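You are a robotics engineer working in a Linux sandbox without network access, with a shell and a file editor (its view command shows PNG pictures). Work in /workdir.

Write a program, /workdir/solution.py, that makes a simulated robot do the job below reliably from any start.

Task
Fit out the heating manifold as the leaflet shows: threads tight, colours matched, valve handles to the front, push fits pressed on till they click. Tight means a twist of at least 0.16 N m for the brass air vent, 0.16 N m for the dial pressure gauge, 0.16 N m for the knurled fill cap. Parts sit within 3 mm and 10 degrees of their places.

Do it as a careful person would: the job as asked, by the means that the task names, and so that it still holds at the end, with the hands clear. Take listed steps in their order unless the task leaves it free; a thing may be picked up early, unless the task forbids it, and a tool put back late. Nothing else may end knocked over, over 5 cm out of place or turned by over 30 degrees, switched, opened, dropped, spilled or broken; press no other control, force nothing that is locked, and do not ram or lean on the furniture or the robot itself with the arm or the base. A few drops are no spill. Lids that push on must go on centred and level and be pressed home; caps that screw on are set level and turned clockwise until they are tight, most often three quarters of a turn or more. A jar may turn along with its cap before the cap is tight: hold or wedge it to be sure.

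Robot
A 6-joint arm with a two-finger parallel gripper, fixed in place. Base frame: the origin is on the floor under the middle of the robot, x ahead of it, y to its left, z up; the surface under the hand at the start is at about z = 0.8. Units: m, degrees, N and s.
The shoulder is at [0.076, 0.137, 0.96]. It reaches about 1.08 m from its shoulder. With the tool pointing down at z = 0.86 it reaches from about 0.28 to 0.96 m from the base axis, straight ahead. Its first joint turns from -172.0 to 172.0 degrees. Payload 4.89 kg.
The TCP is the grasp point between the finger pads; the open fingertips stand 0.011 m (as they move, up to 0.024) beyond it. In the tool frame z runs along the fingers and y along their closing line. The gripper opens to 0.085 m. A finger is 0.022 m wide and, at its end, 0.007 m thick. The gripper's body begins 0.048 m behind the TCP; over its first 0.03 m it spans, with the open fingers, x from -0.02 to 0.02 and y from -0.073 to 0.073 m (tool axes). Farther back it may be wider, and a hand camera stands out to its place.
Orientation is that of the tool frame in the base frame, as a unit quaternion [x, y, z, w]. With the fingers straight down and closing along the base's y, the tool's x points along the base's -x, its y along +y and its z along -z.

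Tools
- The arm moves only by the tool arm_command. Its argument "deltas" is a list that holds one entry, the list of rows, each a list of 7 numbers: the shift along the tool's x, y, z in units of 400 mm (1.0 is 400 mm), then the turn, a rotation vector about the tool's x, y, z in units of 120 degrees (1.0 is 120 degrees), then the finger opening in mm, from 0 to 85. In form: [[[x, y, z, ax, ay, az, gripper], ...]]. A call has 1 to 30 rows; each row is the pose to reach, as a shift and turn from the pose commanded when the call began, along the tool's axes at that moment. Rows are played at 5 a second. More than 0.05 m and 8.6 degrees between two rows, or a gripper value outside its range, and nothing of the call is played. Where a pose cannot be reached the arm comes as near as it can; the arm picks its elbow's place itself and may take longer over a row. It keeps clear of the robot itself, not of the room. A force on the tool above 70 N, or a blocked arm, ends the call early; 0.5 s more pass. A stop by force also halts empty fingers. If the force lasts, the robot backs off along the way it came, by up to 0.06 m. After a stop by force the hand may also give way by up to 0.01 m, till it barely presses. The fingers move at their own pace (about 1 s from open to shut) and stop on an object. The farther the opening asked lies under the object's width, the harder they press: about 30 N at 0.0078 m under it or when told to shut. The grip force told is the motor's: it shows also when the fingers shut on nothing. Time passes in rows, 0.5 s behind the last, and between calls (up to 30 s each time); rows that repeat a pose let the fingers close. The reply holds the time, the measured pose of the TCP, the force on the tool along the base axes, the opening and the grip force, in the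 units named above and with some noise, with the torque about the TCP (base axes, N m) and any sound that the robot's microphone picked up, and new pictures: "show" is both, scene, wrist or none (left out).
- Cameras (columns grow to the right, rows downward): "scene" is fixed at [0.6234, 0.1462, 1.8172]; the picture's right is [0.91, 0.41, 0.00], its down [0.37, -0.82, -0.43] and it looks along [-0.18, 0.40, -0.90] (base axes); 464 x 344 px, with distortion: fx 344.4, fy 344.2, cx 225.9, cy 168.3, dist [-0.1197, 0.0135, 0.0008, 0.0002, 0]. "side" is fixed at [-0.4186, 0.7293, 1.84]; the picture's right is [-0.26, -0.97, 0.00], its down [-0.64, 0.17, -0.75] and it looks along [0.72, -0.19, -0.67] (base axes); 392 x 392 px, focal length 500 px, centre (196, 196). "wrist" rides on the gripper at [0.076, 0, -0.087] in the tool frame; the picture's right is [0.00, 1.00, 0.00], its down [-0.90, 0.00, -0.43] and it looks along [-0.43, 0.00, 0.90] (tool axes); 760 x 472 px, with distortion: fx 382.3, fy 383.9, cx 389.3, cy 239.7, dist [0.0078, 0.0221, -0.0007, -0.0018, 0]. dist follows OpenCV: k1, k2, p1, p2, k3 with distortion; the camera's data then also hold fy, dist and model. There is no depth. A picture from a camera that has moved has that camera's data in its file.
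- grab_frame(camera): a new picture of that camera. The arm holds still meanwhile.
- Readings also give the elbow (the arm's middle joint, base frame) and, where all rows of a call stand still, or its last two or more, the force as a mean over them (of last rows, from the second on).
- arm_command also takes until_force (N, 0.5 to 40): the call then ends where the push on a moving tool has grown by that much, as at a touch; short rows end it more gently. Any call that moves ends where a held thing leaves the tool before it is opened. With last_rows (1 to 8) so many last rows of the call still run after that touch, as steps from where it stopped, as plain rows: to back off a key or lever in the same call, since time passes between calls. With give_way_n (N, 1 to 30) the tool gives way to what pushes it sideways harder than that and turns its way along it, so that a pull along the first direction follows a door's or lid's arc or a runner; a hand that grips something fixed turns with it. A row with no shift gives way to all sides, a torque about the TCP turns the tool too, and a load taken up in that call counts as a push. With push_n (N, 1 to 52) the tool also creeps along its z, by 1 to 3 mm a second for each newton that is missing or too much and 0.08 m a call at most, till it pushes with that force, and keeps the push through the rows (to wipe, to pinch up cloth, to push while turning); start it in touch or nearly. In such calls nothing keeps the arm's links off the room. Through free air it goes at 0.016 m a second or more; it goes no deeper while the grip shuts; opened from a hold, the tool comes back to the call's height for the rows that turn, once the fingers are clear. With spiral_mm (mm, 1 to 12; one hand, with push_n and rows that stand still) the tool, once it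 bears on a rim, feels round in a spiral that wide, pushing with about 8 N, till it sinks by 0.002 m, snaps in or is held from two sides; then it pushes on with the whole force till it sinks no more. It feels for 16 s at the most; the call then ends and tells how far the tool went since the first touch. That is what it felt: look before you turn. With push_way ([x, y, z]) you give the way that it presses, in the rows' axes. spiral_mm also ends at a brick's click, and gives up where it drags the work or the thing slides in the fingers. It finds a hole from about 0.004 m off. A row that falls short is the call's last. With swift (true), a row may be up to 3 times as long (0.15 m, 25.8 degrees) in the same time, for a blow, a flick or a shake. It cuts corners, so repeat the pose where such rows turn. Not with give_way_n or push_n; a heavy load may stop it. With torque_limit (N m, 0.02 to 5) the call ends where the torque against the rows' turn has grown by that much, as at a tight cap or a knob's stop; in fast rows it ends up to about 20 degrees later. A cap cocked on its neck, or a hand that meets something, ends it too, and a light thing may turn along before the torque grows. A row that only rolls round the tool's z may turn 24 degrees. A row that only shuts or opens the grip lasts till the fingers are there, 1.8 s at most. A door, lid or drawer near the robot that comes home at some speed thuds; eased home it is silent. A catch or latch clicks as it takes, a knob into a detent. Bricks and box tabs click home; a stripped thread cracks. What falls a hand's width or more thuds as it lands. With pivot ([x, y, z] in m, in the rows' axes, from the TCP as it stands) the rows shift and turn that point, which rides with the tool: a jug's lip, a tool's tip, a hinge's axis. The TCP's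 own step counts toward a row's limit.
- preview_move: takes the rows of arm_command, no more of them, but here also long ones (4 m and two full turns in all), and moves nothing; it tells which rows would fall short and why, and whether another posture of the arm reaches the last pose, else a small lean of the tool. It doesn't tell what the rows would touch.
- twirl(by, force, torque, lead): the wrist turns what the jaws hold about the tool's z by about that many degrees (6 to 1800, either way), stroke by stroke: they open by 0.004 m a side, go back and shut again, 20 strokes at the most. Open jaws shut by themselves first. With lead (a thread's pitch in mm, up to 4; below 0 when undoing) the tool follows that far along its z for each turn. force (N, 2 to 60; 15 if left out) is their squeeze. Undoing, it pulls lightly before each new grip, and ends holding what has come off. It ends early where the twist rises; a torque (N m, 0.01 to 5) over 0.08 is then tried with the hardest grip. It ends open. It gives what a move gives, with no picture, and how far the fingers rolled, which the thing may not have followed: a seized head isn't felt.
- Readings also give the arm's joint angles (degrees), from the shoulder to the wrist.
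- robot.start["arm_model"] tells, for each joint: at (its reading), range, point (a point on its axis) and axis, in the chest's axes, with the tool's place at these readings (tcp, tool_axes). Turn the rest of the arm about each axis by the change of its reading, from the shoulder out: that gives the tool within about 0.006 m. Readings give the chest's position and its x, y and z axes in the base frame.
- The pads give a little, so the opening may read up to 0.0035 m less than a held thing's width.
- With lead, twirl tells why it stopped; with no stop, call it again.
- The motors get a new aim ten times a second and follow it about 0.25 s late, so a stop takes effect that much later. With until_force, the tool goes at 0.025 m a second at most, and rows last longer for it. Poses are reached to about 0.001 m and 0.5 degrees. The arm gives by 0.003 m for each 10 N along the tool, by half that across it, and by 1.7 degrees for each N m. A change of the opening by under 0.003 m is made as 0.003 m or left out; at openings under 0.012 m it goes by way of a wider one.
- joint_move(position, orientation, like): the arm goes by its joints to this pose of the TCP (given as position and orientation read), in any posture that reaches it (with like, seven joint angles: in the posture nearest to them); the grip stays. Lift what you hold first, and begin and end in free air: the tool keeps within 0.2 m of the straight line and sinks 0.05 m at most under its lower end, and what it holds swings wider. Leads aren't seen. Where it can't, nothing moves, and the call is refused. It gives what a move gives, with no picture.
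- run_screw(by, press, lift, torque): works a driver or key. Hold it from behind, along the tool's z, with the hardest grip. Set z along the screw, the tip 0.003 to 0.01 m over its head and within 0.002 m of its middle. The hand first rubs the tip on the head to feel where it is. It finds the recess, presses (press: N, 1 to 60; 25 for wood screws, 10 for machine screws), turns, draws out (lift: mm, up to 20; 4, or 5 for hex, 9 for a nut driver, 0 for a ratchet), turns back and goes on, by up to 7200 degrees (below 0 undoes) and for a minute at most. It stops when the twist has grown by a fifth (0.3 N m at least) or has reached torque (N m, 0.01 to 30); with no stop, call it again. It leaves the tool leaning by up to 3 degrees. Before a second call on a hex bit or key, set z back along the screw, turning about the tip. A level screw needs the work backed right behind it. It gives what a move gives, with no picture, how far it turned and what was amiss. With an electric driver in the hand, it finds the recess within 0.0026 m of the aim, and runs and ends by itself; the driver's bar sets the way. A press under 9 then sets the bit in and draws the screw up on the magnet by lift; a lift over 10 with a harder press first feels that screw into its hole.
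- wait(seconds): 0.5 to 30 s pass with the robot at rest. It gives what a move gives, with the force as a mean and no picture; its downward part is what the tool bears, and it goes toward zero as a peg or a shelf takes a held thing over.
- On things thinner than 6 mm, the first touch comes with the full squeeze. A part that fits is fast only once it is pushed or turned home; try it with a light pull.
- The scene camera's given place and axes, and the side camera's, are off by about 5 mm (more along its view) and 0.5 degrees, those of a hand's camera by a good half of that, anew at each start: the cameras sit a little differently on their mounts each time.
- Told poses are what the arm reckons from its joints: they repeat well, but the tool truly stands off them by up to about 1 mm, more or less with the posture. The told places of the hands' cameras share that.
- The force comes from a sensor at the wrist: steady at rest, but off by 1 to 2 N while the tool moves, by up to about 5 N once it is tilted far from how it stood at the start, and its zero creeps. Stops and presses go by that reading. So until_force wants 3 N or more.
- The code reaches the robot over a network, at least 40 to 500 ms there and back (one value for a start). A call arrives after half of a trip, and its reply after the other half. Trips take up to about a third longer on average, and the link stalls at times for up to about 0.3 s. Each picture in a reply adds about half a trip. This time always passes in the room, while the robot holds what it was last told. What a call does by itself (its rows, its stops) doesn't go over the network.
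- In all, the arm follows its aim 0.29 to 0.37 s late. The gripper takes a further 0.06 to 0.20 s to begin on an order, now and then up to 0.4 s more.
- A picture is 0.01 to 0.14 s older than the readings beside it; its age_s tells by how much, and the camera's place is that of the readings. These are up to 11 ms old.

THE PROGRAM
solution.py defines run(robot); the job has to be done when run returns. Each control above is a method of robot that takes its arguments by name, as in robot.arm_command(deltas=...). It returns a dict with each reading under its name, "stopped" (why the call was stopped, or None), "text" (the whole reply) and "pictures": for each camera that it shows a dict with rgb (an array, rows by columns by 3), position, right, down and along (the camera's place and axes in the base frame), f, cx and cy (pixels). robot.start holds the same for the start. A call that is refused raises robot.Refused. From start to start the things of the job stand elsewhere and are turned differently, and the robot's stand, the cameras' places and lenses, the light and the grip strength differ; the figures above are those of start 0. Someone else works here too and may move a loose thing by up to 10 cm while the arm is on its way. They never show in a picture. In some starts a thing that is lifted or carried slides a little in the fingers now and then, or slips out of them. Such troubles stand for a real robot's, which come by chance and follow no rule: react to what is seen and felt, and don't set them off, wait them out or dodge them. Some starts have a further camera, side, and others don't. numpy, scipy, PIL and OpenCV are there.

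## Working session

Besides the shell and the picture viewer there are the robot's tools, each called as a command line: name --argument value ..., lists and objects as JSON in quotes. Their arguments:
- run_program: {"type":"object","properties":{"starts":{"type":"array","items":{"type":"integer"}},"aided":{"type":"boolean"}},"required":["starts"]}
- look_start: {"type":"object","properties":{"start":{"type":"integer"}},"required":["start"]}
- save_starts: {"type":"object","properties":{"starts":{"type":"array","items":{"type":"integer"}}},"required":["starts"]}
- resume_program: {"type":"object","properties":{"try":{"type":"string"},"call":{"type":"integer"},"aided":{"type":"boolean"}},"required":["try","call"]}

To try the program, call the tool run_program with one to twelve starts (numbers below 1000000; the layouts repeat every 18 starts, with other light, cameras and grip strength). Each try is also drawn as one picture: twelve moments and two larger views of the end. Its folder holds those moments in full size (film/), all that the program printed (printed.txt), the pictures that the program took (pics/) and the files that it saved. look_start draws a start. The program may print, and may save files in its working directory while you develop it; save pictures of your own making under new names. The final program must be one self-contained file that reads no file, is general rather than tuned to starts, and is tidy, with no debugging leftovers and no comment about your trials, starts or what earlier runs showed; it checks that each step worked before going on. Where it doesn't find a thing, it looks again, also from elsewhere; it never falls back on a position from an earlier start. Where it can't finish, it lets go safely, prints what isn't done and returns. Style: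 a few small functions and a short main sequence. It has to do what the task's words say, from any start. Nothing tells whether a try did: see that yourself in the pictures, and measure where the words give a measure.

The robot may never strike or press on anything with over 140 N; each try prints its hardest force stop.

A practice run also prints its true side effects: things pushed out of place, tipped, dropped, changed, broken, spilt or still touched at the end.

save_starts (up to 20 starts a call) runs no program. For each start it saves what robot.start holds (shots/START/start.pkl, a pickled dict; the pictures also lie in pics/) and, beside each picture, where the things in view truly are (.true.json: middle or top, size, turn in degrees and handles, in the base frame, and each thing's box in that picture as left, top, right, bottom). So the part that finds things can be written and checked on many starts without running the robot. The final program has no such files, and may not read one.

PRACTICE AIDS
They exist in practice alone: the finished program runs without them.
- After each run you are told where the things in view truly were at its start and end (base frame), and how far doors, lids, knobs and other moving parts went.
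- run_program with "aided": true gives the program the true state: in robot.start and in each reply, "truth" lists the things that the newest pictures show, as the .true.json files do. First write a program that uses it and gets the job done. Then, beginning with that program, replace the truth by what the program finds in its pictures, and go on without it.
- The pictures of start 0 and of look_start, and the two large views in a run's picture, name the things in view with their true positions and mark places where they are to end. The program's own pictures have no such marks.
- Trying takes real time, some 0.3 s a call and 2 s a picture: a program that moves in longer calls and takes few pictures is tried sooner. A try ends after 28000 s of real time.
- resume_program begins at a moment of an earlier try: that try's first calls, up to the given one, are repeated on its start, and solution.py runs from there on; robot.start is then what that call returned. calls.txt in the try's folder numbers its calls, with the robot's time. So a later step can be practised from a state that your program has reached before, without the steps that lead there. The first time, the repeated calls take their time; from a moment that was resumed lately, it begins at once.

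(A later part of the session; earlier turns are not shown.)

```bash
cd /workdir && cat dev/src/80_job.py
```

```text
# ---------------------------------------------------------------- taking stock

TABLE_HEIGHT = 0.8
CALIBRATION_ANGLES = [(0, 0), (0, -25), (55, 0), (110, 10), (0, 20), (-55, 0), (-110, 10)]  # yaw, lean
INSPECTION_ANGLES = [[(-50, 0), (50, 0)], [(115, -10), (0, -20), (-115, -10)]]
SURVEY_STOPS = np.array([-47, -38, -29, -17, -7, 6, 15, 27, 37, 45]) / 100  # uneven, as the ports repeat evenly
SURVEY_ROWS = [(-0.1, 0, 0.46, 14), (0.03, 0.06, 0.47, -14), (0.1, 0.15, 0.4, 0),  # y, z, range, lean
               (-0.22, 0, 0.36, 8), (0.1, 0, 0.4, 28)]


class Bench:
    """What is known of the workplace: the manifold's pose, the parts, and points on everything else."""

    def __init__(self, pose):
        self.pose, self.steps, self.clutter = pose, leaflet(), np.zeros((0, 3))
        self.parts, self.touched, self.doubted, self.surveys = sum(self.steps, []), [], [], 0

    def at(self, x, y, z=0.0):
        return origin(self.pose @ shift([x, y, z]))

    def port(self, part, height):
        """The part's pose over its port with its foot at this height and its handle to the front."""
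        return self.pose @ shift([PORTS[part.port], 0, height]) @ turn(Z, -90)

    def below(self, part):
        """The parts that come before this one at its port, from the bottom up."""
        return [other for other in self.parts if other.port == part.port and other.seat < part.seat]

    def placed(self, without=None):
        return [part for part in self.parts if part.pose is not None and part is not without]

    def room(self, without=None):
        skins = [place(part.pose, part.shape.skin) for part in self.placed(without)]
        return Room(self.pose, np.vstack([self.clutter, *self.touched, place(self.pose, manifold_skin()), *skins]))

    def in_parts(self, points, margin, without=None):
        inside = np.zeros(len(points), bool)
        for part in self.placed(without):
            inside |= part.shape.contains(local(part.pose, points), margin)
        return inside

    def note_clutter(self, points):
        """Keeps the points that are not on the manifold, on a part or stray by one. Tall things get a margin."""
        x, y, z = abs(local(self.pose, points).T)
        clutter = ((x > 0.175) | (y > 0.035)) & ~self.in_parts(points, 0.008)
        near = clutter & self.in_parts(points, 0.02)
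        clutter[near] = cKDTree(points[clutter]).query_ball_point(points[near], 0.01, return_length=True) > 25
        tall = thinned(points[clutter & (z > 0.12) & ((x > 0.2) | (y > 0.08))], 0.01)
        self.clutter = np.vstack([points[clutter], *(tall + 0.01 * side for side in [*around(4), -2 * Z])])

    def doubts(self, shape, pose):
        """How often a closer look has not shown such a part at this place."""
        return sum(norm(middle_of(shape, pose) - spot) < 0.012 for sought, spot in self.doubted if sought is shape)

    def ranked(self, shape, fits):
        """The fits that are neither another part nor the same thing again, best first; doubted ones count less."""
        kept = []
        for quality, pose in sorted(((quality - 0.2 * self.doubts(shape, pose), pose) for quality, pose in fits),
                                    key=lambda result: -result[0]):
            if (self.in_parts(place(pose, shape.skin), 2 * MM).mean() < 0.3
                    and all(norm(middle_of(shape, pose) - middle_of(shape, other)) > 0.02 for _, other in kept)):
                kept.append((quality, pose))
        return kept


def measure_manifold(arm, rough):
    """Looks at the manifold from several sides, which gives its exact pose and calibrates the hand camera."""
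    bench = Bench(rough)
    views = [view for yaw, lean in CALIBRATION_ANGLES
             for view in arm.visit(bench.room(), bench.at(0, -0.02, 0.03), 0.33, yaw, lean)]
    bench.pose, arm.mount = calibrate(views, rough)
    arm.balance = board_tone(views, bench.pose)
    return bench


def find_manifold(arm):
    """Spots and measures the manifold, swinging the arm aside for new pictures if need be."""
    first = arm.joints
    for swing in (0, 30, -30, 60, -60):
        if swing:
            arm.follow(links_at(arm.base, arm.spaced([arm.joints, first + [swing, 0, 0, 0, 0, 0]], [0.03]))[3])
            arm.hold(show="both")
        score, rough = max((spot_manifold(View(picture), TABLE_HEIGHT - TABLE)
                            for picture in arm.reply["pictures"].values()), key=lambda found: found[0])
        try:
            if score > 0.6:
                return measure_manifold(arm, rough)
        except Trouble as trouble:
            print(f"manifold: {trouble}")
    raise Trouble("the manifold was not found")


def search(views, bench, shape, count, hints):
    """Poses of parts of this shape, best first: sought where hinted, upright and toppled, until enough are sure."""
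    def too_few():
        return sum(quality > shape.sure + 0.1 for quality, _ in bench.ranked(shape, fits)) < count

    hinted = [(best_views(views, middle_of(shape, pose)), pose) for pose in hints]
    fits = [settle(near, shape, [pose]) for near, pose in hinted if len(near) > 1]
    if too_few():
        spots = [(best_views(views, seed), seed) for seed in seeds(views, bench.pose, shape, 12)]
        spots = [(near, seed) for near, seed in spots if len(near) > 1]
        fits += [settle(near, shape, guesses_near(near, bench.pose, shape, seed, UPRIGHT)[1]) for near, seed in spots]
    if too_few():
        rest = [(*guesses_near(near, bench.pose, shape, seed, toppled(shape)), near) for near, seed in spots]
        fits += [settle(near, shape, guesses) for _, guesses, near in sorted(rest, key=lambda one: -one[0])[:7]]
    return [pose for quality, pose in bench.ranked(shape, fits) if quality > shape.sure - 0.25]


def survey(arm, bench):
    """Looks over the bench, from elsewhere and more widely each time, for the loose parts and for all else."""
    room, views, stops = bench.room(), [], SURVEY_STOPS + RANDOM.uniform(-0.02, 0.02)
    for y, z, distance, lean in SURVEY_ROWS[:3 + bench.surveys // 2]:
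        views += [view for x in stops for view in arm.visit(room, bench.at(x, y, z), distance, 0, lean, opening=0)]
        stops = stops[::-1]
    points, loose = point_cloud(views, bench.pose), {part: part.pose for part in bench.parts if not part.in_port}
    for part in loose:
        part.pose = None
    for shape in dict.fromkeys(part.shape for part in loose):
        alike = [part for part in loose if part.shape is shape]
        hints = [loose[part] for part in alike if loose[part] is not None]
        for part, pose in zip(alike, search(views, bench, shape, len(alike), hints)):
            part.pose = pose
    bench.note_clutter(points)
    bench.surveys += 1


def straightened(shape, pose):
    """The pose, set quite upright or quite upside down if it nearly is."""
    top, up = pose @ shift(shape.hold[1] * Z), np.sign(axis(pose)[2]) * Z
    return frame(origin(top), axis(top, 0), up) @ shift(-shape.hold[1] * Z) if angle(axis(pose), up) < 8 else pose


def measure(views, bench, shape, guess):
    """The quality and pose of the best fit near the guess. A valve's ends look alike, so it keeps its direction."""
    middle, stances = middle_of(shape, guess), np.array([shift(-origin(guess)) @ guess] * 3)
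    guesses = [guesses_near(views, bench.pose, shape, middle, some)[1] for some in (stances, toppled(shape))]
    quality, pose = settle(views, shape, [guess, *np.concatenate(guesses)])
    if quality < shape.sure:  # in deep shade the colours mislead, so go by the outline alone
        stances = np.concatenate([UPRIGHT] + 3 * [toppled(shape)])
        guesses = shift(RANDOM.normal(middle, 0.003, (len(stances), 3))) @ stances @ shift(-shape.middle)
        pose = settle(views, shape, [pose, *grounded(bench.pose, shape, guesses)], (9, 7, 5, 4, 3, 2, 2))[1]
    ends = turn(X, np.array([0, 180] if shape.handle is None else [180 * (dot(axis(pose), axis(guess)) < -0.5)]))
    if shape.sunk:  # a tail's band is off its middle
        ends = np.concatenate([ends, ends @ shift(-0.01 * Z)])
    pose = settle(views, shape, swung(shape, pose, ends))[1]
    return settle(views, shape, [settle(views, shape, [pose, *swung(shape, pose, turn(around(4), 12))])[1]])


def inspect(arm, bench, part):
    """Measures a loose part from near by, from more sides unless it clearly stands upright. Returns the views.

    A part whose colours show poorly, as in the hand's shadow, is believed if its outline fits the better.
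    """
    shape, middle, views, quality = part.shape, middle_of(part.shape, part.pose), [], 0
    for angles in INSPECTION_ANGLES:
        views += [view for yaw, lean in angles for view in arm.visit(bench.room(), middle, 0.2, yaw, lean)]
        views = best_views(views, middle)
        if len(views) > 1:
            quality, part.pose = measure(views, bench, shape, part.pose)
            if quality < 0.5 * shape.sure or (quality > shape.sure + 0.1 and angle(axis(part.pose), Z) < 4):
                break
    support = fit(views, shape.outline, part.pose, part.pose, np.zeros(6), [2])[2] if views else 0
    skin = place(part.pose, shape.skin)
    if (quality * max(1, support / 0.26) < shape.sure
            or (bench.in_parts(skin, 2 * MM, part) | in_manifold(bench.pose, skin)).mean() > 0.3):
        bench.doubted.append((shape, middle))
        part.pose = None
        raise Trouble("it is not where it was looked for")
    part.hidden &= norm(middle_of(shape, part.pose) - middle) < 0.002
    part.pose, part.quality = straightened(shape, part.pose), quality
    return views


# ---------------------------------------------------------------- carrying a part

def rests(arm, bench, part):
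    """Poses for the part on a free spot of the board's front strip: turned about, upright or, if upside down, lying.

    With each comes whether it may be turned about its own axis, and a cost if it would stand on a narrow foot.
    """
    shape, yaws = part.shape, turn(Z, np.arange(0, 360, 45))
    spots = place(bench.pose, grid(np.arange(-0.28, 0.29, 0.01), np.arange(-0.135, -0.105, 0.01), [BOARD]))
    gaps = bench.room(part).fine.query(spots + 0.02 * Z)[0]
    spot = spots[np.argmax(np.minimum(gaps, 0.075) - 0.1 * abs(norm(spots - arm.base) - 0.55))]
    stances = [(yaw @ shift(-middle_of(shape, part.pose)) @ part.pose, False) for yaw in yaws] + [(np.eye(4), True)]
    if axis(part.pose)[2] < -0.5:
        stances += [(yaw @ turn(Y, -90) @ shift(-shape.middle), shape.handle is None) for yaw in yaws]
    wobble = 30 * (shape.profile[:3, 1].max() < 0.01)
    return [(shift(spot - place(stance, shape.skin)[:, 2].min() * Z) @ stance, spin, wobble * (axis(stance)[2] > 0.9))
            for stance, spin in stances]


def transfers(arm, bench, part, grasps, costs):
    """Ways to take the part over its port, or else to a free spot from where that can be done.

    Each is given by its cost, the grasp, the goal and whether the goal is the port.
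    """
    def to_port(picks):
        return best_transfer(arm, room, shape, grasps, picks, bench.port(part, part.ready),
                             part.entry - part.ready + HOVER, shape.handle is None)

    shape, room = part.shape, bench.room(part)
    room.slack *= min(1 + part.hemmed_in, 4)
    picks = pick_costs(arm, room, shape, part.pose, grasps, costs)
    direct, grasp, goal = to_port(picks)
    yield direct, grasp, goal, True
    for rest, spin, unsteady in rests(arm, bench, part) if direct > 9 and np.isfinite(picks).any() else []:
        first, grasp, goal = best_transfer(arm, room, shape, grasps, picks, rest, HOVER, spin)
        if np.isfinite(first):
            second = min(to_port(pick_costs(arm, room, shape, goal, grasps, costs))[0], 40)
            if second < direct - 2:
                yield first + unsteady + second / 2 + 1, grasp, goal, False


def plan(arm, bench, part):
    """The best way to take the part on; grasps from in-between sides are tried as long as there is no good one."""
    best = (np.inf,)
    for offset, good in ((0, 12), (7.5, 25), (3.75, 25), (11.25, np.inf)):
        best = min(best, *transfers(arm, bench, part, *grasps_on(part.shape, offset)), key=lambda option: option[0])
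        if best[0] < good:
            return best[1:]
    part.hemmed_in += 1
    raise HemmedIn("there is no way to take it")


def last_look(arm, part, views):
    """Checks that the part is still there, unless it has turned out to be hidden from here, and refines its pose."""
    shape, view, middle = part.shape, arm.look(), middle_of(part.shape, part.pose)
    quality, pose = settle([view], shape, [part.pose])
    aside = norm(np.cross(middle_of(shape, pose) - middle, unit(middle - origin(view.camera))))
    missed, excused = quality < 0.55 * part.quality or aside > 0.004, part.hidden
    part.hidden = missed and not excused
    if part.hidden:
        raise Trouble("it is hidden or has moved")
    if not missed:
        part.pose = straightened(shape, settle(views + [view], shape, [part.pose], (2, 2))[1])


def close_on(arm, bench, part, tool):
    """Goes in along the fingers to this pose and grips the part."""
    width, back = 2 * part.shape.radius, tool @ shift(-APPROACH * Z)
    arm.move(tool, 0.004, until_force=4)
    if norm(origin(arm.pose) - origin(tool)) > 0.003:
        tips = grid([-0.008, 0, 0.008], np.array([-1, 1]) * (arm.width / 2 + 0.004), [tip_length(arm.width) + MM])
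        bench.touched.append(place(arm.pose, tips))
        arm.move(back)
        raise Trouble("the fingers met something on their way in")
    arm.grip(width - SQUEEZE)
    if abs(arm.width + 1.5 * MM - width) > 0.004:
        arm.grip(width + SPARE)
        arm.move(back)
        raise Trouble("the fingers did not get hold of it")


def pick(arm, bench, part, views, grasp):
    arm.grip(2 * part.shape.radius + SPARE)
    arm.travel(bench.room(), part.pose @ grasp @ shift(-APPROACH * Z))
    last_look(arm, part, views)
    tool = part.pose @ grasp
    close_on(arm, bench, part, tool)
    arm.carry(part.shape, np.linalg.inv(grasp @ step(step_between(tool, arm.pose) * [1, 0, 1, 0, 1, 0])))
    arm.move(lifted(part.shape, part.pose, tool), 0.008)
    check_grip(arm, part)


def gripping(arm, part):
    return arm.held is not None and arm.width > 2 * part.shape.radius - 0.006


def check_grip(arm, part):
    if not gripping(arm, part):
        raise Trouble("it slipped out of the fingers")


def check_hold(arm, part):
    """Looks at the part in the hand, where it may have slid or swivelled; the fingers keep it centred between them."""
    shape, view, across = part.shape.whole, arm.look(), axis(arm.pose, 1)
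    check_grip(arm, part)
    pose, tips = arm.pose @ arm.held, origin(arm.pose @ shift(0.015 * Z))
    gripped = origin(pose) + axis(pose) * np.clip(dot(tips - origin(pose), axis(pose)), *shape.hold)
    pivot, fits = frame(gripped, np.cross(across, axis(pose)), axis(pose)), []
    for slide, side, tilt in grid(np.arange(-2, 21, 2) * MM, [-MM, 0, MM], [-2.5, 0, 2.5]):
        guess = shift(side * across - slide * Z) @ pivot @ turn(Y, tilt) @ np.linalg.inv(pivot) @ pose
        fitted, _, support = fit([view], shape.outline, guess, pivot, [MM, MM / 2, 2 * MM, 0.01, 0.04, 0], [5, 3, 2, 2])
        moved = middle_of(shape, fitted) - middle_of(shape, pose)
        rarity = 4 * abs(moved[2]) + min(17 * abs(moved[2]), 0.05) + 0.01 * angle(axis(fitted), axis(pose))
        fits.append((support + 0.15 * colour_score([view], shape, fitted) - rarity,
                     shift(-across * dot(across, moved)) @ fitted))
    arm.carry(shape, np.linalg.inv(arm.pose) @ max(fits, key=lambda result: result[0])[1])


def let_go(arm, part):
    part.pose = arm.pose @ arm.held
    arm.carry(part.shape, None)
    arm.grip(2 * part.shape.radius + SPARE)
    arm.move(shift(HOVER * Z) @ arm.pose, 0.01)


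def lay_down(arm, bench, part, goal):
    arm.travel(bench.room(part), shift(HOVER * Z) @ goal @ np.linalg.inv(arm.held))
    check_hold(arm, part)
    arm.move(shift(-0.008 * Z) @ goal @ np.linalg.inv(arm.held), 0.002, until_force=4)
    let_go(arm, part)


def set_in(arm, bench, part, goal):
    """Lowers the part into its port; pushes lightly if it binds, and feels for the way in if it stays on the rim.

    If it has slid in the fingers, its height is no proof that it is in. That is then felt too, where the port is rigid.
    """
    def tool_at(height):
        return shift((height - part.ready) * Z) @ goal @ np.linalg.inv(arm.held)

    def left():
        check_grip(arm, part)
        return (origin(arm.pose @ arm.held) - origin(goal))[2]

    depth, rigid, taken, arm.heard = part.entry - part.ready, not bench.below(part), origin(arm.held), ""
    arm.travel(bench.room(part), tool_at(part.entry + HOVER))
    for _ in range(2):
        check_hold(arm, part)
        arm.move(tool_at(part.entry + 0.006), 0.01)
        arm.move(tool_at(part.ready - 0.008), 0.002, until_force=5)
        push, before = {"push_n": 8, "push_way": (-Z @ arm.pose[:3, :3]).tolist()}, np.inf
        while 1.5 * MM < left() < before - MM:
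            before = left()
            arm.hold(6, **push)
        slid = rigid and norm(origin(arm.held) - taken) > min(depth / 2, 3.5 * MM)
        felt = (left() > depth / 2 or slid) and "sank" in str(arm.hold(spiral_mm=4, **push)["stopped"])
        if left() < depth / 2 + felt * 1.5 * MM and (felt or not slid) or "snap" in arm.heard:
            part.in_port = True
            return let_go(arm, part)
        arm.move(tool_at(part.entry + HOVER), 0.01)
    raise Trouble("it does not go into its port")


def free_hand(arm, bench, part):
    """After trouble: puts down a part that is still in the hand, or notes that it fell, maybe into its port."""
    arm.hold(5)
    if gripping(arm, part):
        room, grasp = bench.room(part), np.linalg.inv(arm.held)[None]
        goal = min(rests(arm, bench, part),
                   key=lambda rest: rest[2] + place_costs(arm, room, part.shape, rest[0], grasp, HOVER, True)[0])[0]
        try:
            lay_down(arm, bench, part, goal)
        except (Trouble, arm.robot.Refused):
            if gripping(arm, part):
                arm.move(shift(-0.4 * Z) @ arm.pose, 0.005, until_force=4)
    if arm.held is not None:
        let_go(arm, part)
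        port = bench.port(part, part.ready)
        part.pose = port if norm((origin(part.pose) - origin(port))[:2]) < 0.01 else None


# ---------------------------------------------------------------- fastening

TWIST = 0.22  # N m; 0.16 counts as tight
PITCH = 1.3  # mm


def screw_tight(arm, bench, part):
    """Turns the part from above until the twist has risen; undoes it if that comes too soon for a thread run home."""
    shape, room, rolled = part.shape, bench.room(part), 0
    top = bench.port(part, part.ready + max(shape.hold[0] + 0.005, shape.hold[1] - 0.016))
    tools = top @ AZIMUTHS @ frame(tip_length(2 * shape.radius) * Z, X, -Z)
    strokes = tools[:, None] @ turn(Z, np.arange(0, 121, 30))
    tool = tools[np.argmin(path_costs(arm, room, strokes, 2 * shape.radius + 0.014))]
    arm.travel(bench.room(), shift(HOVER * Z) @ tool)
    arm.grip(2 * shape.radius + SPARE)
    arm.move(tool, 0.004, until_force=4)
    while norm(origin(arm.pose) - origin(tool)) < 0.012 and rolled < 2500 and not part.fast:
        reply = arm.twirl(by=720, force=15, torque=TWIST, lead=PITCH)
        rolled += reply["fingers rolled"]
        part.fast = "twist" in str(reply["stopped"]) and rolled > 500
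        if reply["stopped"] and not part.fast:
            arm.twirl(by=-min(rolled + 360, 1800), force=30, lead=-PITCH)
            arm.grip(2 * shape.radius + SPARE)
            break
    arm.move(shift(HOVER * Z) @ arm.pose, 0.01)
    if not part.fast:
        raise Trouble("its thread did not run home")


def press_home(arm, bench, part):
    """Presses on the part's top with shut fingers until it clicks."""
    top = bench.port(part, part.ready + part.shape.length)
    tools = top @ AZIMUTHS @ frame(0 * X, X, -Z) @ turn(X, np.array([[0], [-8], [8]])) @ shift(-tip_length(0) * Z)
    costs = path_costs(arm, bench.room(part), shift(np.outer([0, 0.02], Z)) @ tools[..., None, :, :], 0)
    costs += np.array([[0], [1], [1]]) + angle(axis(tools, 0), axis(arm.pose, 0)) / 200
    tool = tools[np.unravel_index(np.argmin(costs), costs.shape)]
    arm.travel(bench.room(), shift(0.025 * Z) @ tool)
    arm.grip(0)
    for force in (28, 38):
        arm.move(shift(-0.03 * Z) @ tool, 0.003, until_force=force)
        arm.move(shift(0.02 * Z) @ tool, 0.01)
        part.fast = "snap" in arm.heard
        if part.fast:
            return
    if part.shape.handle is not None:  # only one end of a valve takes the port, so it must be upside down
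        part.pose = swung(part.shape, part.pose, turn(X, 180))
    raise Trouble("it did not click")


def set_straight(arm, bench, part, pose):
    """Grips a part that sits askew at this pose, and moves it to where it belongs."""
    goal, opening, (grasps, costs) = bench.port(part, part.seat), 2 * part.shape.radius + SPARE, grasps_on(part.shape)
    paths = np.array([pose, goal])[:, None] @ grasps[:, :, None, None] @ shift(np.outer([0, 0.3, 1], -APPROACH * Z))
    paths = paths.reshape(*costs.shape, -1, 4, 4)
    costs = costs + path_costs(arm, bench.room(part), paths, opening, np.isfinite(costs))
    if np.isfinite(costs.min()):
        grasp = grasps[np.unravel_index(np.argmin(costs), costs.shape)]
        arm.grip(opening)
        arm.travel(bench.room(), pose @ grasp @ shift(-APPROACH * Z))
        close_on(arm, bench, part, pose @ grasp)
        arm.move(goal @ grasp, 0.001)
        arm.grip(opening)
        arm.move(goal @ grasp @ shift(-APPROACH * Z), 0.01)


def verify(arm, bench, part):
    """Looks whether the part sits in its place, and measures the manifold anew as it shifts a little in its cradle."""
    shape, yaw = part.shape, RANDOM.uniform(25, 45)
    part.pose, part.done = bench.port(part, part.seat), False
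    middle = middle_of(shape, part.pose)
    views = [view for side in (yaw, -yaw) for view in arm.visit(bench.room(), middle, 0.24, side, -15)]
    if not views:
        raise Trouble("it could not be looked at")
    bench.pose = fit(views, manifold_outline, bench.pose, bench.pose, [MM, MM, 0.2 * MM, 0, 0, 0.003], [3, 2, 2])[0]
    goal = bench.port(part, part.seat)
    quality, pose = settle(views, shape, [goal, bench.port(part, part.ready)], (6, 4, 3, 2, 2))
    if quality < shape.sure:
        quality, pose = settle(views, shape, [pose, *shift(3 * MM * around(6)) @ goal], (6, 4, 3, 2, 2))
    error = step_between(goal @ shift(shape.middle), pose @ shift(shape.middle))
    if quality < 0.6 * shape.sure or abs(error[2]) > 5 * MM or norm(error[3:5]) > np.radians(8):
        raise Trouble("it is not seen in its place")
    if norm(error[:2]) > 2.2 * MM or abs(error[5]) > np.radians(5):
        if not part.threaded:
            set_straight(arm, bench, part, goal @ step(error * [1, 1, 0, 0, 0, 1]))
        raise Trouble("it sat askew")
    part.done = True


# ---------------------------------------------------------------- the job

GOES = 14


def fetch(arm, bench, part):
    """Brings the part into its port, or to a spot from where that can be done."""
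    if part.pose is None or part.hemmed_in:
        survey(arm, bench)
    if part.pose is None:  # it is nowhere on the bench, so it may be caught at its port
        part.pose = bench.port(part, part.ready)
    views = inspect(arm, bench, part)
    grasp, goal, to_port = plan(arm, bench, part)
    pick(arm, bench, part, views, grasp)
    part.hemmed_in = 0
    (set_in if to_port else lay_down)(arm, bench, part, goal)


def fasten(arm, bench, part):
    """Screws or presses the part home. If that fails, it counts as loose again."""
    try:
        (screw_tight if part.threaded else press_home)(arm, bench, part)
    finally:
        part.in_port = part.fast


def install(arm, bench, part):
    """Takes the part from wherever it is to being seen fast in its place, in several goes if need be."""
    while not part.done and part.goes < GOES:
        part.goes += 1
        try:
            if not part.in_port:
                fetch(arm, bench, part)
            if part.in_port and not part.fast:
                fasten(arm, bench, part)
            if part.fast:
                for fitted in bench.below(part)[:1] + [part]:  # the valve may have turned under the part
                    verify(arm, bench, fitted)
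        except HemmedIn as trouble:  # the other parts of its step go first, which may make room
            return print(f"{part.name}: {trouble}")
        except (Trouble, arm.robot.Refused) as trouble:
            print(f"{part.name}: {trouble}")
            free_hand(arm, bench, part)


def run(robot):
    arm = Arm(robot)
    try:
        bench = find_manifold(arm)
    except (Trouble, robot.Refused) as trouble:
        return print(f"Nothing is done: {trouble}")
    for parts in bench.steps:
        for part in parts * GOES:
            if all(other.fast for other in bench.below(part)):
                install(arm, bench, part)
    arm.move(shift(0.05 * Z) @ arm.pose)
    left = [part.name for part in bench.parts if not part.done]
    print("Not done: " + ", ".join(left) if left else "The manifold is fitted out.")
```

```bash
cd /workdir && ls runs/024_start150/film runs/024_start153/film; for s in 153 148; do echo "=== $s"; cat runs/024_start$s/log.txt | cut -c1-200 | awk '/FAULT red tail/{f=1} f' | grep -v settle | grep -v -E "(air vent|pressure gauge|fill cap|cap on the|blue tail|yellow tail)" | head -90; done; cat dev/fault.py
```

```text
runs/024_start150/film:
00_0s.png
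01_49s.png
02_93s.png
03_235s.png
04_392s.png
05_620s.png
06_854s.png
07_1075s.png
08_1325s.png
09_1820s.png
10_2261s.png
11_2675s.png

runs/024_start153/film:
00_0s.png
01_51s.png
02_103s.png
03_206s.png
04_346s.png
05_537s.png
06_828s.png
07_1026s.png
08_1285s.png
09_1608s.png
10_2030s.png
11_2380s.png
=== 153
 798.5 FAULT red tail drop
 805.8 PRINT red tail: it slipped out of the fingers
 805.8 #320 free_hand red tail cpu 193
 807.8 #321 let_go red tail cpu 193
 811.4 #323 survey  cpu 193
 945.9       search red tail [(0.77, [254, -54]), (0.51, [239, 78]), (0.42, [-279, 194])]
 945.9       red tail None
 945.9 #404 inspect red tail cpu 220
 984.4 PRINT red tail: it is not where it was looked for
 984.4 #409 free_hand red tail cpu 223
 990.1 #410 survey  cpu 223
1124.3       search red tail [(0.77, [254, -53]), (0.49, [239, 77]), (0.4, [-279, 194])]
1124.3       red tail None
1124.3 #491 inspect red tail cpu 262
1167.3 PRINT red tail: it is not where it was looked for
1167.3 #496 free_hand red tail cpu 265
1172.8 #497 survey  cpu 265
1340.9       search red tail [(0.73, [256, -55]), (0.71, [260, 50]), (0.35, [-348, 229])]
1340.9       red tail None
1340.9 #598 inspect red tail cpu 310
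1384.2 PRINT red tail: it is not where it was looked for
1384.2 #603 free_hand red tail cpu 313
1389.5 #604 survey  cpu 313
1559.5       search red tail [(0.7, [256, -55]), (0.68, [259, 50]), (0.64, [-41, -147])]
1559.5       red tail None
1559.5 #705 inspect red tail cpu 360
1602.9 PRINT red tail: it is not where it was looked for
1602.9 #710 free_hand red tail cpu 363
1608.3 #711 survey  cpu 363
1778.1       search red tail [(0.67, [259, 49]), (0.66, [257, -56]), (0.29, [-350, 234])]
1778.1       red tail None
1778.1 #812 inspect red tail cpu 407
1823.0 PRINT red tail: it is not where it was looked for
1823.0 #817 free_hand red tail cpu 411
1828.6 #818 survey  cpu 411
1995.8       search red tail [(0.69, [256, -55]), (0.64, [258, 49]), (0.6, [233, 48])]
1995.8       red tail None
1995.8 #919 inspect red tail cpu 454
2039.3 PRINT red tail: it is not where it was looked for
2039.3 #924 free_hand red tail cpu 457
2044.8 #925 survey  cpu 457
2214.9       search red tail [(0.67, [256, -55]), (0.67, [258, 49]), (0.33, [-276, 188])]
2214.9       red tail None
2214.9 #1026 inspect red tail cpu 501
2258.3 PRINT red tail: it is not where it was looked for
2258.3 #1031 free_hand red tail cpu 504
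2274.3       mid [254.6 -55.4  38.1] axis [0.0, -0.0, 1.0] | off truth [-1.5 -0.1 -1.8] tilt 0/0 yaw -45.0
2274.3       lean 0 tip at [ 0.  0. 54.] to_port True tool axis at goal [-0.0, -0.0, -1.0]
2290.7     #1040 {'until_force': 4} tcp [255.  -55.4  71. ] roll -10 force=[-0.8, -1.1, -0.8] gripper=0.0241
2295.8       width 14.5 grip 32
2299.8       change [ 0.1  0.2 -0.9  1.  -0.6 -0. ] width 14.5
2299.8       before mid [-28.9  -0.1 192.9] axis [-0.0, -0.0, 1.0] | off truth [ 0.4  0.2 -2. ] tilt 0/0 yaw -31.0
2299.8       after  mid [-28.9   0.6 191.9] axis [-0.0, 0.02, 1.0] | off truth [ 0.4  0.9 -2.9] tilt 1/0 yaw -31.0
2307.1     #1046 {'until_force': 5} foot [-28.6  -0.3  97.5] roll 3 stopped=row 16: F force=[0.2, -1.2, 0.4] gripper=0.0145
2318.3     #1051 {'until_force': 28} tcp [-28.4   0.8 211.9] roll 3 stopped=row 16: F heard=snap force=[-0.8, -1.3, 0.7] gripper=0.0
2319.9 #1052 verify blue valve cpu 511
2332.2       VERIFY blue valve 1.25 [-0.4 -0.3  0.9  0.7  1.2 -1. ]  off truth [-0.6 -0.  -0.6] tilt 1/1 yaw -46.0
2352.1       mid [255.   -2.   37.9] axis [0.0, -0.0, 1.0] | off truth [-1.1 -1.7 -1.9] tilt 0/0 yaw -45.0
2352.1       lean 0 tip at [ 0.   0.  55.8] to_port True tool axis at goal [-0.0, -0.0, -1.0]
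2367.2     #1069 {'until_force': 4} tcp [254.6  -2.1  72.7] roll -24 force=[-0.5, -1.6, -0.5] gripper=0.0241
2372.3       width 14.9 grip 27
2374.4     #1072 {} foot [ 89.5   8.1 128.2] roll -8 stopped=row 5: the held thing left the tool force=[-0.7, -1.2, -0.9] gripper=0.0059
2380.1 PRINT Traceback (most recent call last):
  File "solution.py", line 1595, in run
    try: _run(robot)
         ~~~~^^^^^^^
  File "solution.py", line 1502, in run
    install(arm, bench, part)
    ~~~~~~~^^^^^^^^^^^^^^^^^^
  File "solution.py", line 1620, in install
    if not part.threaded and part.shape is not CAP: _install(arm, bench, part)
                                                    ~~~~~~~~^^^^^^^^^^^^^^^^^^
  File "solution.py", line 1480, in install
    fetch(arm, bench, part)
    ~~~~~^^^^^^^^^^^^^^^^^^
  File "solution.py", line 1456, in fetch
    survey(arm, bench)
    ~~~~~~^^^^^^^^^^^^
  File "solution.py", line 1617, in survey
    if arm.reply['time'] > 2100: raise RuntimeError('practice time is up')
                                 ^^^^^^^^^^^^^^^^^^^^^^^^^^^^^^^^^^^^^^^^^
RuntimeError: practice time is up

=== 148
1180.3 FAULT red tail drop
1186.1 PRINT red tail: it slipped out of the fingers
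1186.1 #518 free_hand red tail cpu 234
1187.8 #519 let_go red tail cpu 234
1190.7 #521 survey  cpu 234
1293.2       search red tail [(1.6, [196, 18]), (0.84, [255, -53]), (0.83, [255, 1])]
1293.2       red tail mid [196.5  18.1   4.7] axis [-0.42, -0.9, 0.09] | off truth [-1.3 -1.2  0.8] tilt 85/85 yaw -68.0
1293.2 #602 inspect red tail cpu 259
1346.6       mid [196.4  18.4   5.5] axis [-0.42, -0.9, 0.11] | off truth [-1.4 -0.9  1.6] tilt 83/85 yaw -68.0
1346.6 #613 plan red tail cpu 262
1346.6       lean 45 tip at [-0.5  1.3 82.6] to_port True tool axis at goal [-0.7, -0.09, -0.71]
1346.6 #613 pick red tail cpu 271
1368.0     #617 {'until_force': 4} tcp [168.5 -44.1  46.9] roll -4 stopped=row 11: F force=[1.3, -1.4, -0.4] gripper=0.024
1369.1 PRINT red tail: the fingers met something on their way in
1369.1 #618 free_hand red tail cpu 272
1370.9 #619 inspect red tail cpu 272
1397.5       mid [196.3  18.3   5. ] axis [-0.42, -0.9, 0.1] | off truth [-1.5 -1.   1.1] tilt 84/85 yaw -68.0
1397.5 #630 plan red tail cpu 274
1397.5 PRINT red tail: there is no way to take it
1408.6       mid [255.3 -54.2  39.1] axis [-0.0, -0.0, 1.0] | off truth [-0.6 -0.1  1.3] tilt 0/0 yaw -45.0
1408.6       lean 0 tip at [ 0.   0.  51.8] to_port True tool axis at goal [0.0, 0.0, -1.0]
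1423.1     #638 {'until_force': 4} tcp [255.8 -54.4  69.7] roll -47 force=[0.7, -1.1, -0.2] gripper=0.0237
1427.6       width 14.7 grip 25
1430.9       change [-0.3  0.7 -0.3  0.9  0.4  0. ] width 14.7
1430.9       before mid [-28.7   0.5 191.7] axis [-0.01, -0.0, 1.0] | off truth [-0.3  0.1  0.9] tilt 0/1 yaw -55.0
1430.9       after  mid [-28.7   0.5 191.4] axis [-0.01, -0.02, 1.0] | off truth [-0.3  0.1  0.6] tilt 1/1 yaw -55.0
1436.8     #644 {'until_force': 5} foot [-28.8   0.3  99.4] roll -13 stopped=row 15: F force=[1.0, -1.0, 0.2] gripper=0.0147
1446.3     #649 {'until_force': 28} tcp [-28.6   0.7 210.6] roll -13 stopped=row 16: F heard=snap force=[0.3, -1.4, 2.2] gripper=0.0
1447.7 #650 verify blue valve cpu 282
1458.2       VERIFY blue valve 1.35 [-0.1 -0.1  0.2 -0.1  0.5 -0.4]  off truth [-0.6 -0.7  0.8] tilt 1/0 yaw -44.0
1475.0       mid [255.    0.3  39. ] axis [-0.0, 0.0, 1.0] | off truth [-0.8 -0.4  1. ] tilt 0/0 yaw -45.0
1475.0       lean 0 tip at [ 0.   0.  55.8] to_port True tool axis at goal [0.0, 0.0, -1.0]
1488.3     #667 {'until_force': 4} tcp [254.4   0.2  73.1] roll -37 force=[0.5, -1.2, 0.2] gripper=0.0243
1492.8       width 14.7 grip 27
1496.0       change [-1.1 -0.2 -0.1  0.1  0.8  0. ] width 14.7
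1496.0       before mid [ 29.4  -0.7 192.5] axis [0.0, -0.01, 1.0] | off truth [-0.2  0.2  0.5] tilt 0/0 yaw -48.0
1496.0       after  mid [ 29.4  -0.1 192.4] axis [-0.01, -0.02, 1.0] | off truth [-0.2  0.7  0.4] tilt 1/0 yaw -48.0
1500.2     #673 {'until_force': 5} foot [ 29.3   0.9 115.6] roll -18 stopped=row 7: F force=[2.3, -0.5, -1.3] gripper=0.0147
1502.2     #674 {'push_n': 8} foot [29.2  0.6 99.1] roll -18 force=[-0.2, -1.9, 5.5] gripper=0.0147
1512.1     #679 {'until_force': 28} tcp [ 28.6   0.6 210.7] roll -18 stopped=row 16: F heard=snap force=[0.8, -1.6, 2.5] gripper=0.0
1513.5 #680 verify yellow valve cpu 288
1522.6       VERIFY yellow valve 1.09 [-0.4  0.   0.3 -0.1  0.5 -1.8]  off truth [-0.6 -0.4  0.8] tilt 1/0 yaw -45.0
1530.7 #689 survey  cpu 289
1662.0       search red tail [(1.48, [196, 18])]
1662.0       red tail mid [196.5  18.4   5. ] axis [-0.42, -0.9, 0.1] | off truth [-1.4 -0.7  1.1] tilt 84/85 yaw -68.0
1662.0 #790 inspect red tail cpu 309
1706.3       mid [196.6  18.1   5.4] axis [-0.42, -0.9, 0.1] | off truth [-1.3 -1.1  1.5] tilt 84/85 yaw -68.0
1706.3 #801 plan red tail cpu 311
1706.3       lean 105 tip at [ 1.   1.7 48.5] to_port False tool axis at goal [-0.37, -0.02, -0.93]
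1706.3 #801 pick red tail cpu 333
1740.3     #805 {'until_force': 4} tcp [201.1  20.6  25.8] roll -7 force=[1.4, -0.4, -0.1] gripper=0.0237
1744.4       width 14.7 grip 25
1744.4 #807 lay_down red tail cpu 333
1747.7 #808 check_hold red tail cpu 334
1748.6       change [ 0.5  1.  -1.3 -1.5  1.  -0. ] width 14.7
1748.6       before mid [  -9.2 -115.2   36. ] axis [-0.93, -0.35, 0.1] | off truth [-0.9  0.3  1.1] tilt 84/85 yaw -112.0
1748.6       after  mid [  -8.3 -114.6   33.3] axis [-0.94, -0.34, 0.07] | off truth [ 0.   0.9 -1.6] tilt 86/85 yaw -112.0
1754.3     #810 {'until_force': 4} foot [ 32.4 -99.1  -5.4] roll 41 stopped=row 19: F force=[0.8, -0.9, -0.1] gripper=0.0147
1754.3 #810 let_go red tail cpu 335
1757.4 #812 inspect red tail cpu 335
1781.6       mid [ -11.3 -114.4    1.9] axis [-0.94, -0.34, 0.0] | off truth [-1.5 -0.4  0.9] tilt 90/90 yaw -116.0
1781.6 #823 plan red tail cpu 337
1781.6       lean 75 tip at [ 1.9 -0.5 59.5] to_port True tool axis at goal [0.48, 0.84, -0.26]
1781.6 #823 pick red tail cpu 337
1798.4     #828 {'until_force': 4} tcp [ -31.1 -118.    22.8] roll -120 force=[0.6, -1.8, -0.2] gripper=0.0237
1802.5       width 14.7 grip 24
1802.5 #830 set_in red tail cpu 338
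1809.4 #831 check_hold red tail cpu 338
1810.3       change [-3.2  1.  -0.3  1.1  3.   0. ] width 14.7
1810.3       before mid [-87.3  -0.1 192.3] axis [-0.01, 0.0, 1.0] | off truth [-0.3 -1.2  1.4] tilt 0/1 yaw 130.0
1810.3       after  mid [-87.7  -0.9 191.9] axis [0.02, 0.05, 1.0] | off truth [-0.7 -2.   1. ] tilt 3/1 yaw 130.0
1814.5     #834 {'until_force': 5} foot [-87.3   0.3 118. ] roll 8 stopped=row 6: F force=[2.2, -3.6, -0.5] gripper=0.0147
1816.5     #835 {'push_n': 8} foot [-87.1  -0.1 117.7] roll 7 force=[0.8, -4.9, 8.4] gripper=0.0147
1833.4     #836 {'spiral_mm': 4, 'push_n': 8} foot [-88.4   4.3 114.8] roll 6 force=[0.4, -6.5, 6.2] gripper=0.0147 the too=[0.0025, 0.0028, -0.0028]
1834.9 #837 check_hold red tail cpu 339
1835.9       change [-3.8  1.   2.7  0.7  2.9 -0. ] width 14.7
1835.9       before mid [-86.7   1.8 189.3] axis [0.01, 0.0, 1.0] | off truth [-1.1 -0.7 -1.6] tilt 0/1 yaw 123.0
1835.9       after  mid [-87.5   0.5 191.9] axis [0.03, 0.05, 1.0] | off truth [-1.9 -2.   1. ] tilt 3/1 yaw 123.0
1840.1     #840 {'until_force': 5} foot [-86.6  -1.8 117.2] roll 5 stopped=row 6: F force=[2.4, -3.3, -2.4] gripper=0.0147
1842.1     #841 {'push_n': 8} foot [-86.2  -0.8 117.1] roll 5 force=[2.7, -4.8, 6.9] gripper=0.0147
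1859.0     #842 {'spiral_mm': 4, 'push_n': 8} foot [-90.9  -1.7 114.4] roll 5 force=[0.6, -9.3, 6.7] gripper=0.0147 the too=[-0.0037, 0.0021, -0.0027]
1860.5 PRINT red tail: it does not go into its port
1860.5 #843 free_hand red tail cpu 340
1862.3 #844 lay_down red tail cpu 340
1870.2 #846 check_hold red tail cpu 340
1871.2       change [-0.3  0.3  1.3 -0.1 -1.5 -0. ] width 14.4
1871.2       before mid [ -10.3 -115.2   31.4] axis [-0.94, -0.34, 0.0] | off truth [0.9 0.3 2.5] tilt 90/83 yaw -112.0
1871.2       after  mid [ -11.6 -115.4   32.9] axis [-0.94, -0.33, 0.03] | off truth [-0.4  0.1  4. ] tilt 88/83 yaw -112.0
1876.4     #848 {'until_force': 4} foot [  31.5 -100.5    4.1] roll -122 stopped=row 18: F force=[1.3, -1.9, 0.2] gripper=0.0144
1876.4 #848 let_go red tail cpu 341

# ======== practice only: drops by the pegs and the rack, and a valve let go on its rim, to try the recovery
_rng = np.random.default_rng()
FAULTS = {'red valve': 'drop', str(_rng.choice(['blue valve', 'yellow valve'])): 'perch', str(_rng.choice(['red tail', 'blue tail'])): 'drop'}
GOES = 8
_pick, _set_in, _install, _survey = pick, set_in, install, survey
def pick(arm, bench, part, views, grasp):
    _pick(arm, bench, part, views, grasp)
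    if FAULTS.get(part.name) == 'drop':
        del FAULTS[part.name]; log('FAULT', part.name, 'drop'); was = arm.opening
        arm.move(shift(around(12)[_rng.integers(12)] * 0.014) @ arm.pose @ turn(Y, 6)); arm.grip(was + 0.022); arm.hold(4); arm.grip(was)
        check_grip(arm, part)
def set_in(arm, bench, part, goal):
    if FAULTS.get(part.name) != 'perch': return _set_in(arm, bench, part, goal)
    del FAULTS[part.name]; log('FAULT', part.name, 'perch'); arm.heard = ''
    at = lambda h: shift((h - part.ready) * Z - axis(bench.pose, 0) * 0.0045) @ goal @ np.linalg.inv(arm.held)
    arm.travel(bench.room(part), at(part.entry + HOVER))
    arm.move(at(part.entry - 0.002), 0.002, until_force=4); part.in_port = True
    let_go(arm, part)
def survey(arm, bench):
    if arm.reply['time'] > 2100: raise RuntimeError('practice time is up')
    _survey(arm, bench)
def install(arm, bench, part):
    if not part.threaded and part.shape is not CAP: _install(arm, bench, part)
```

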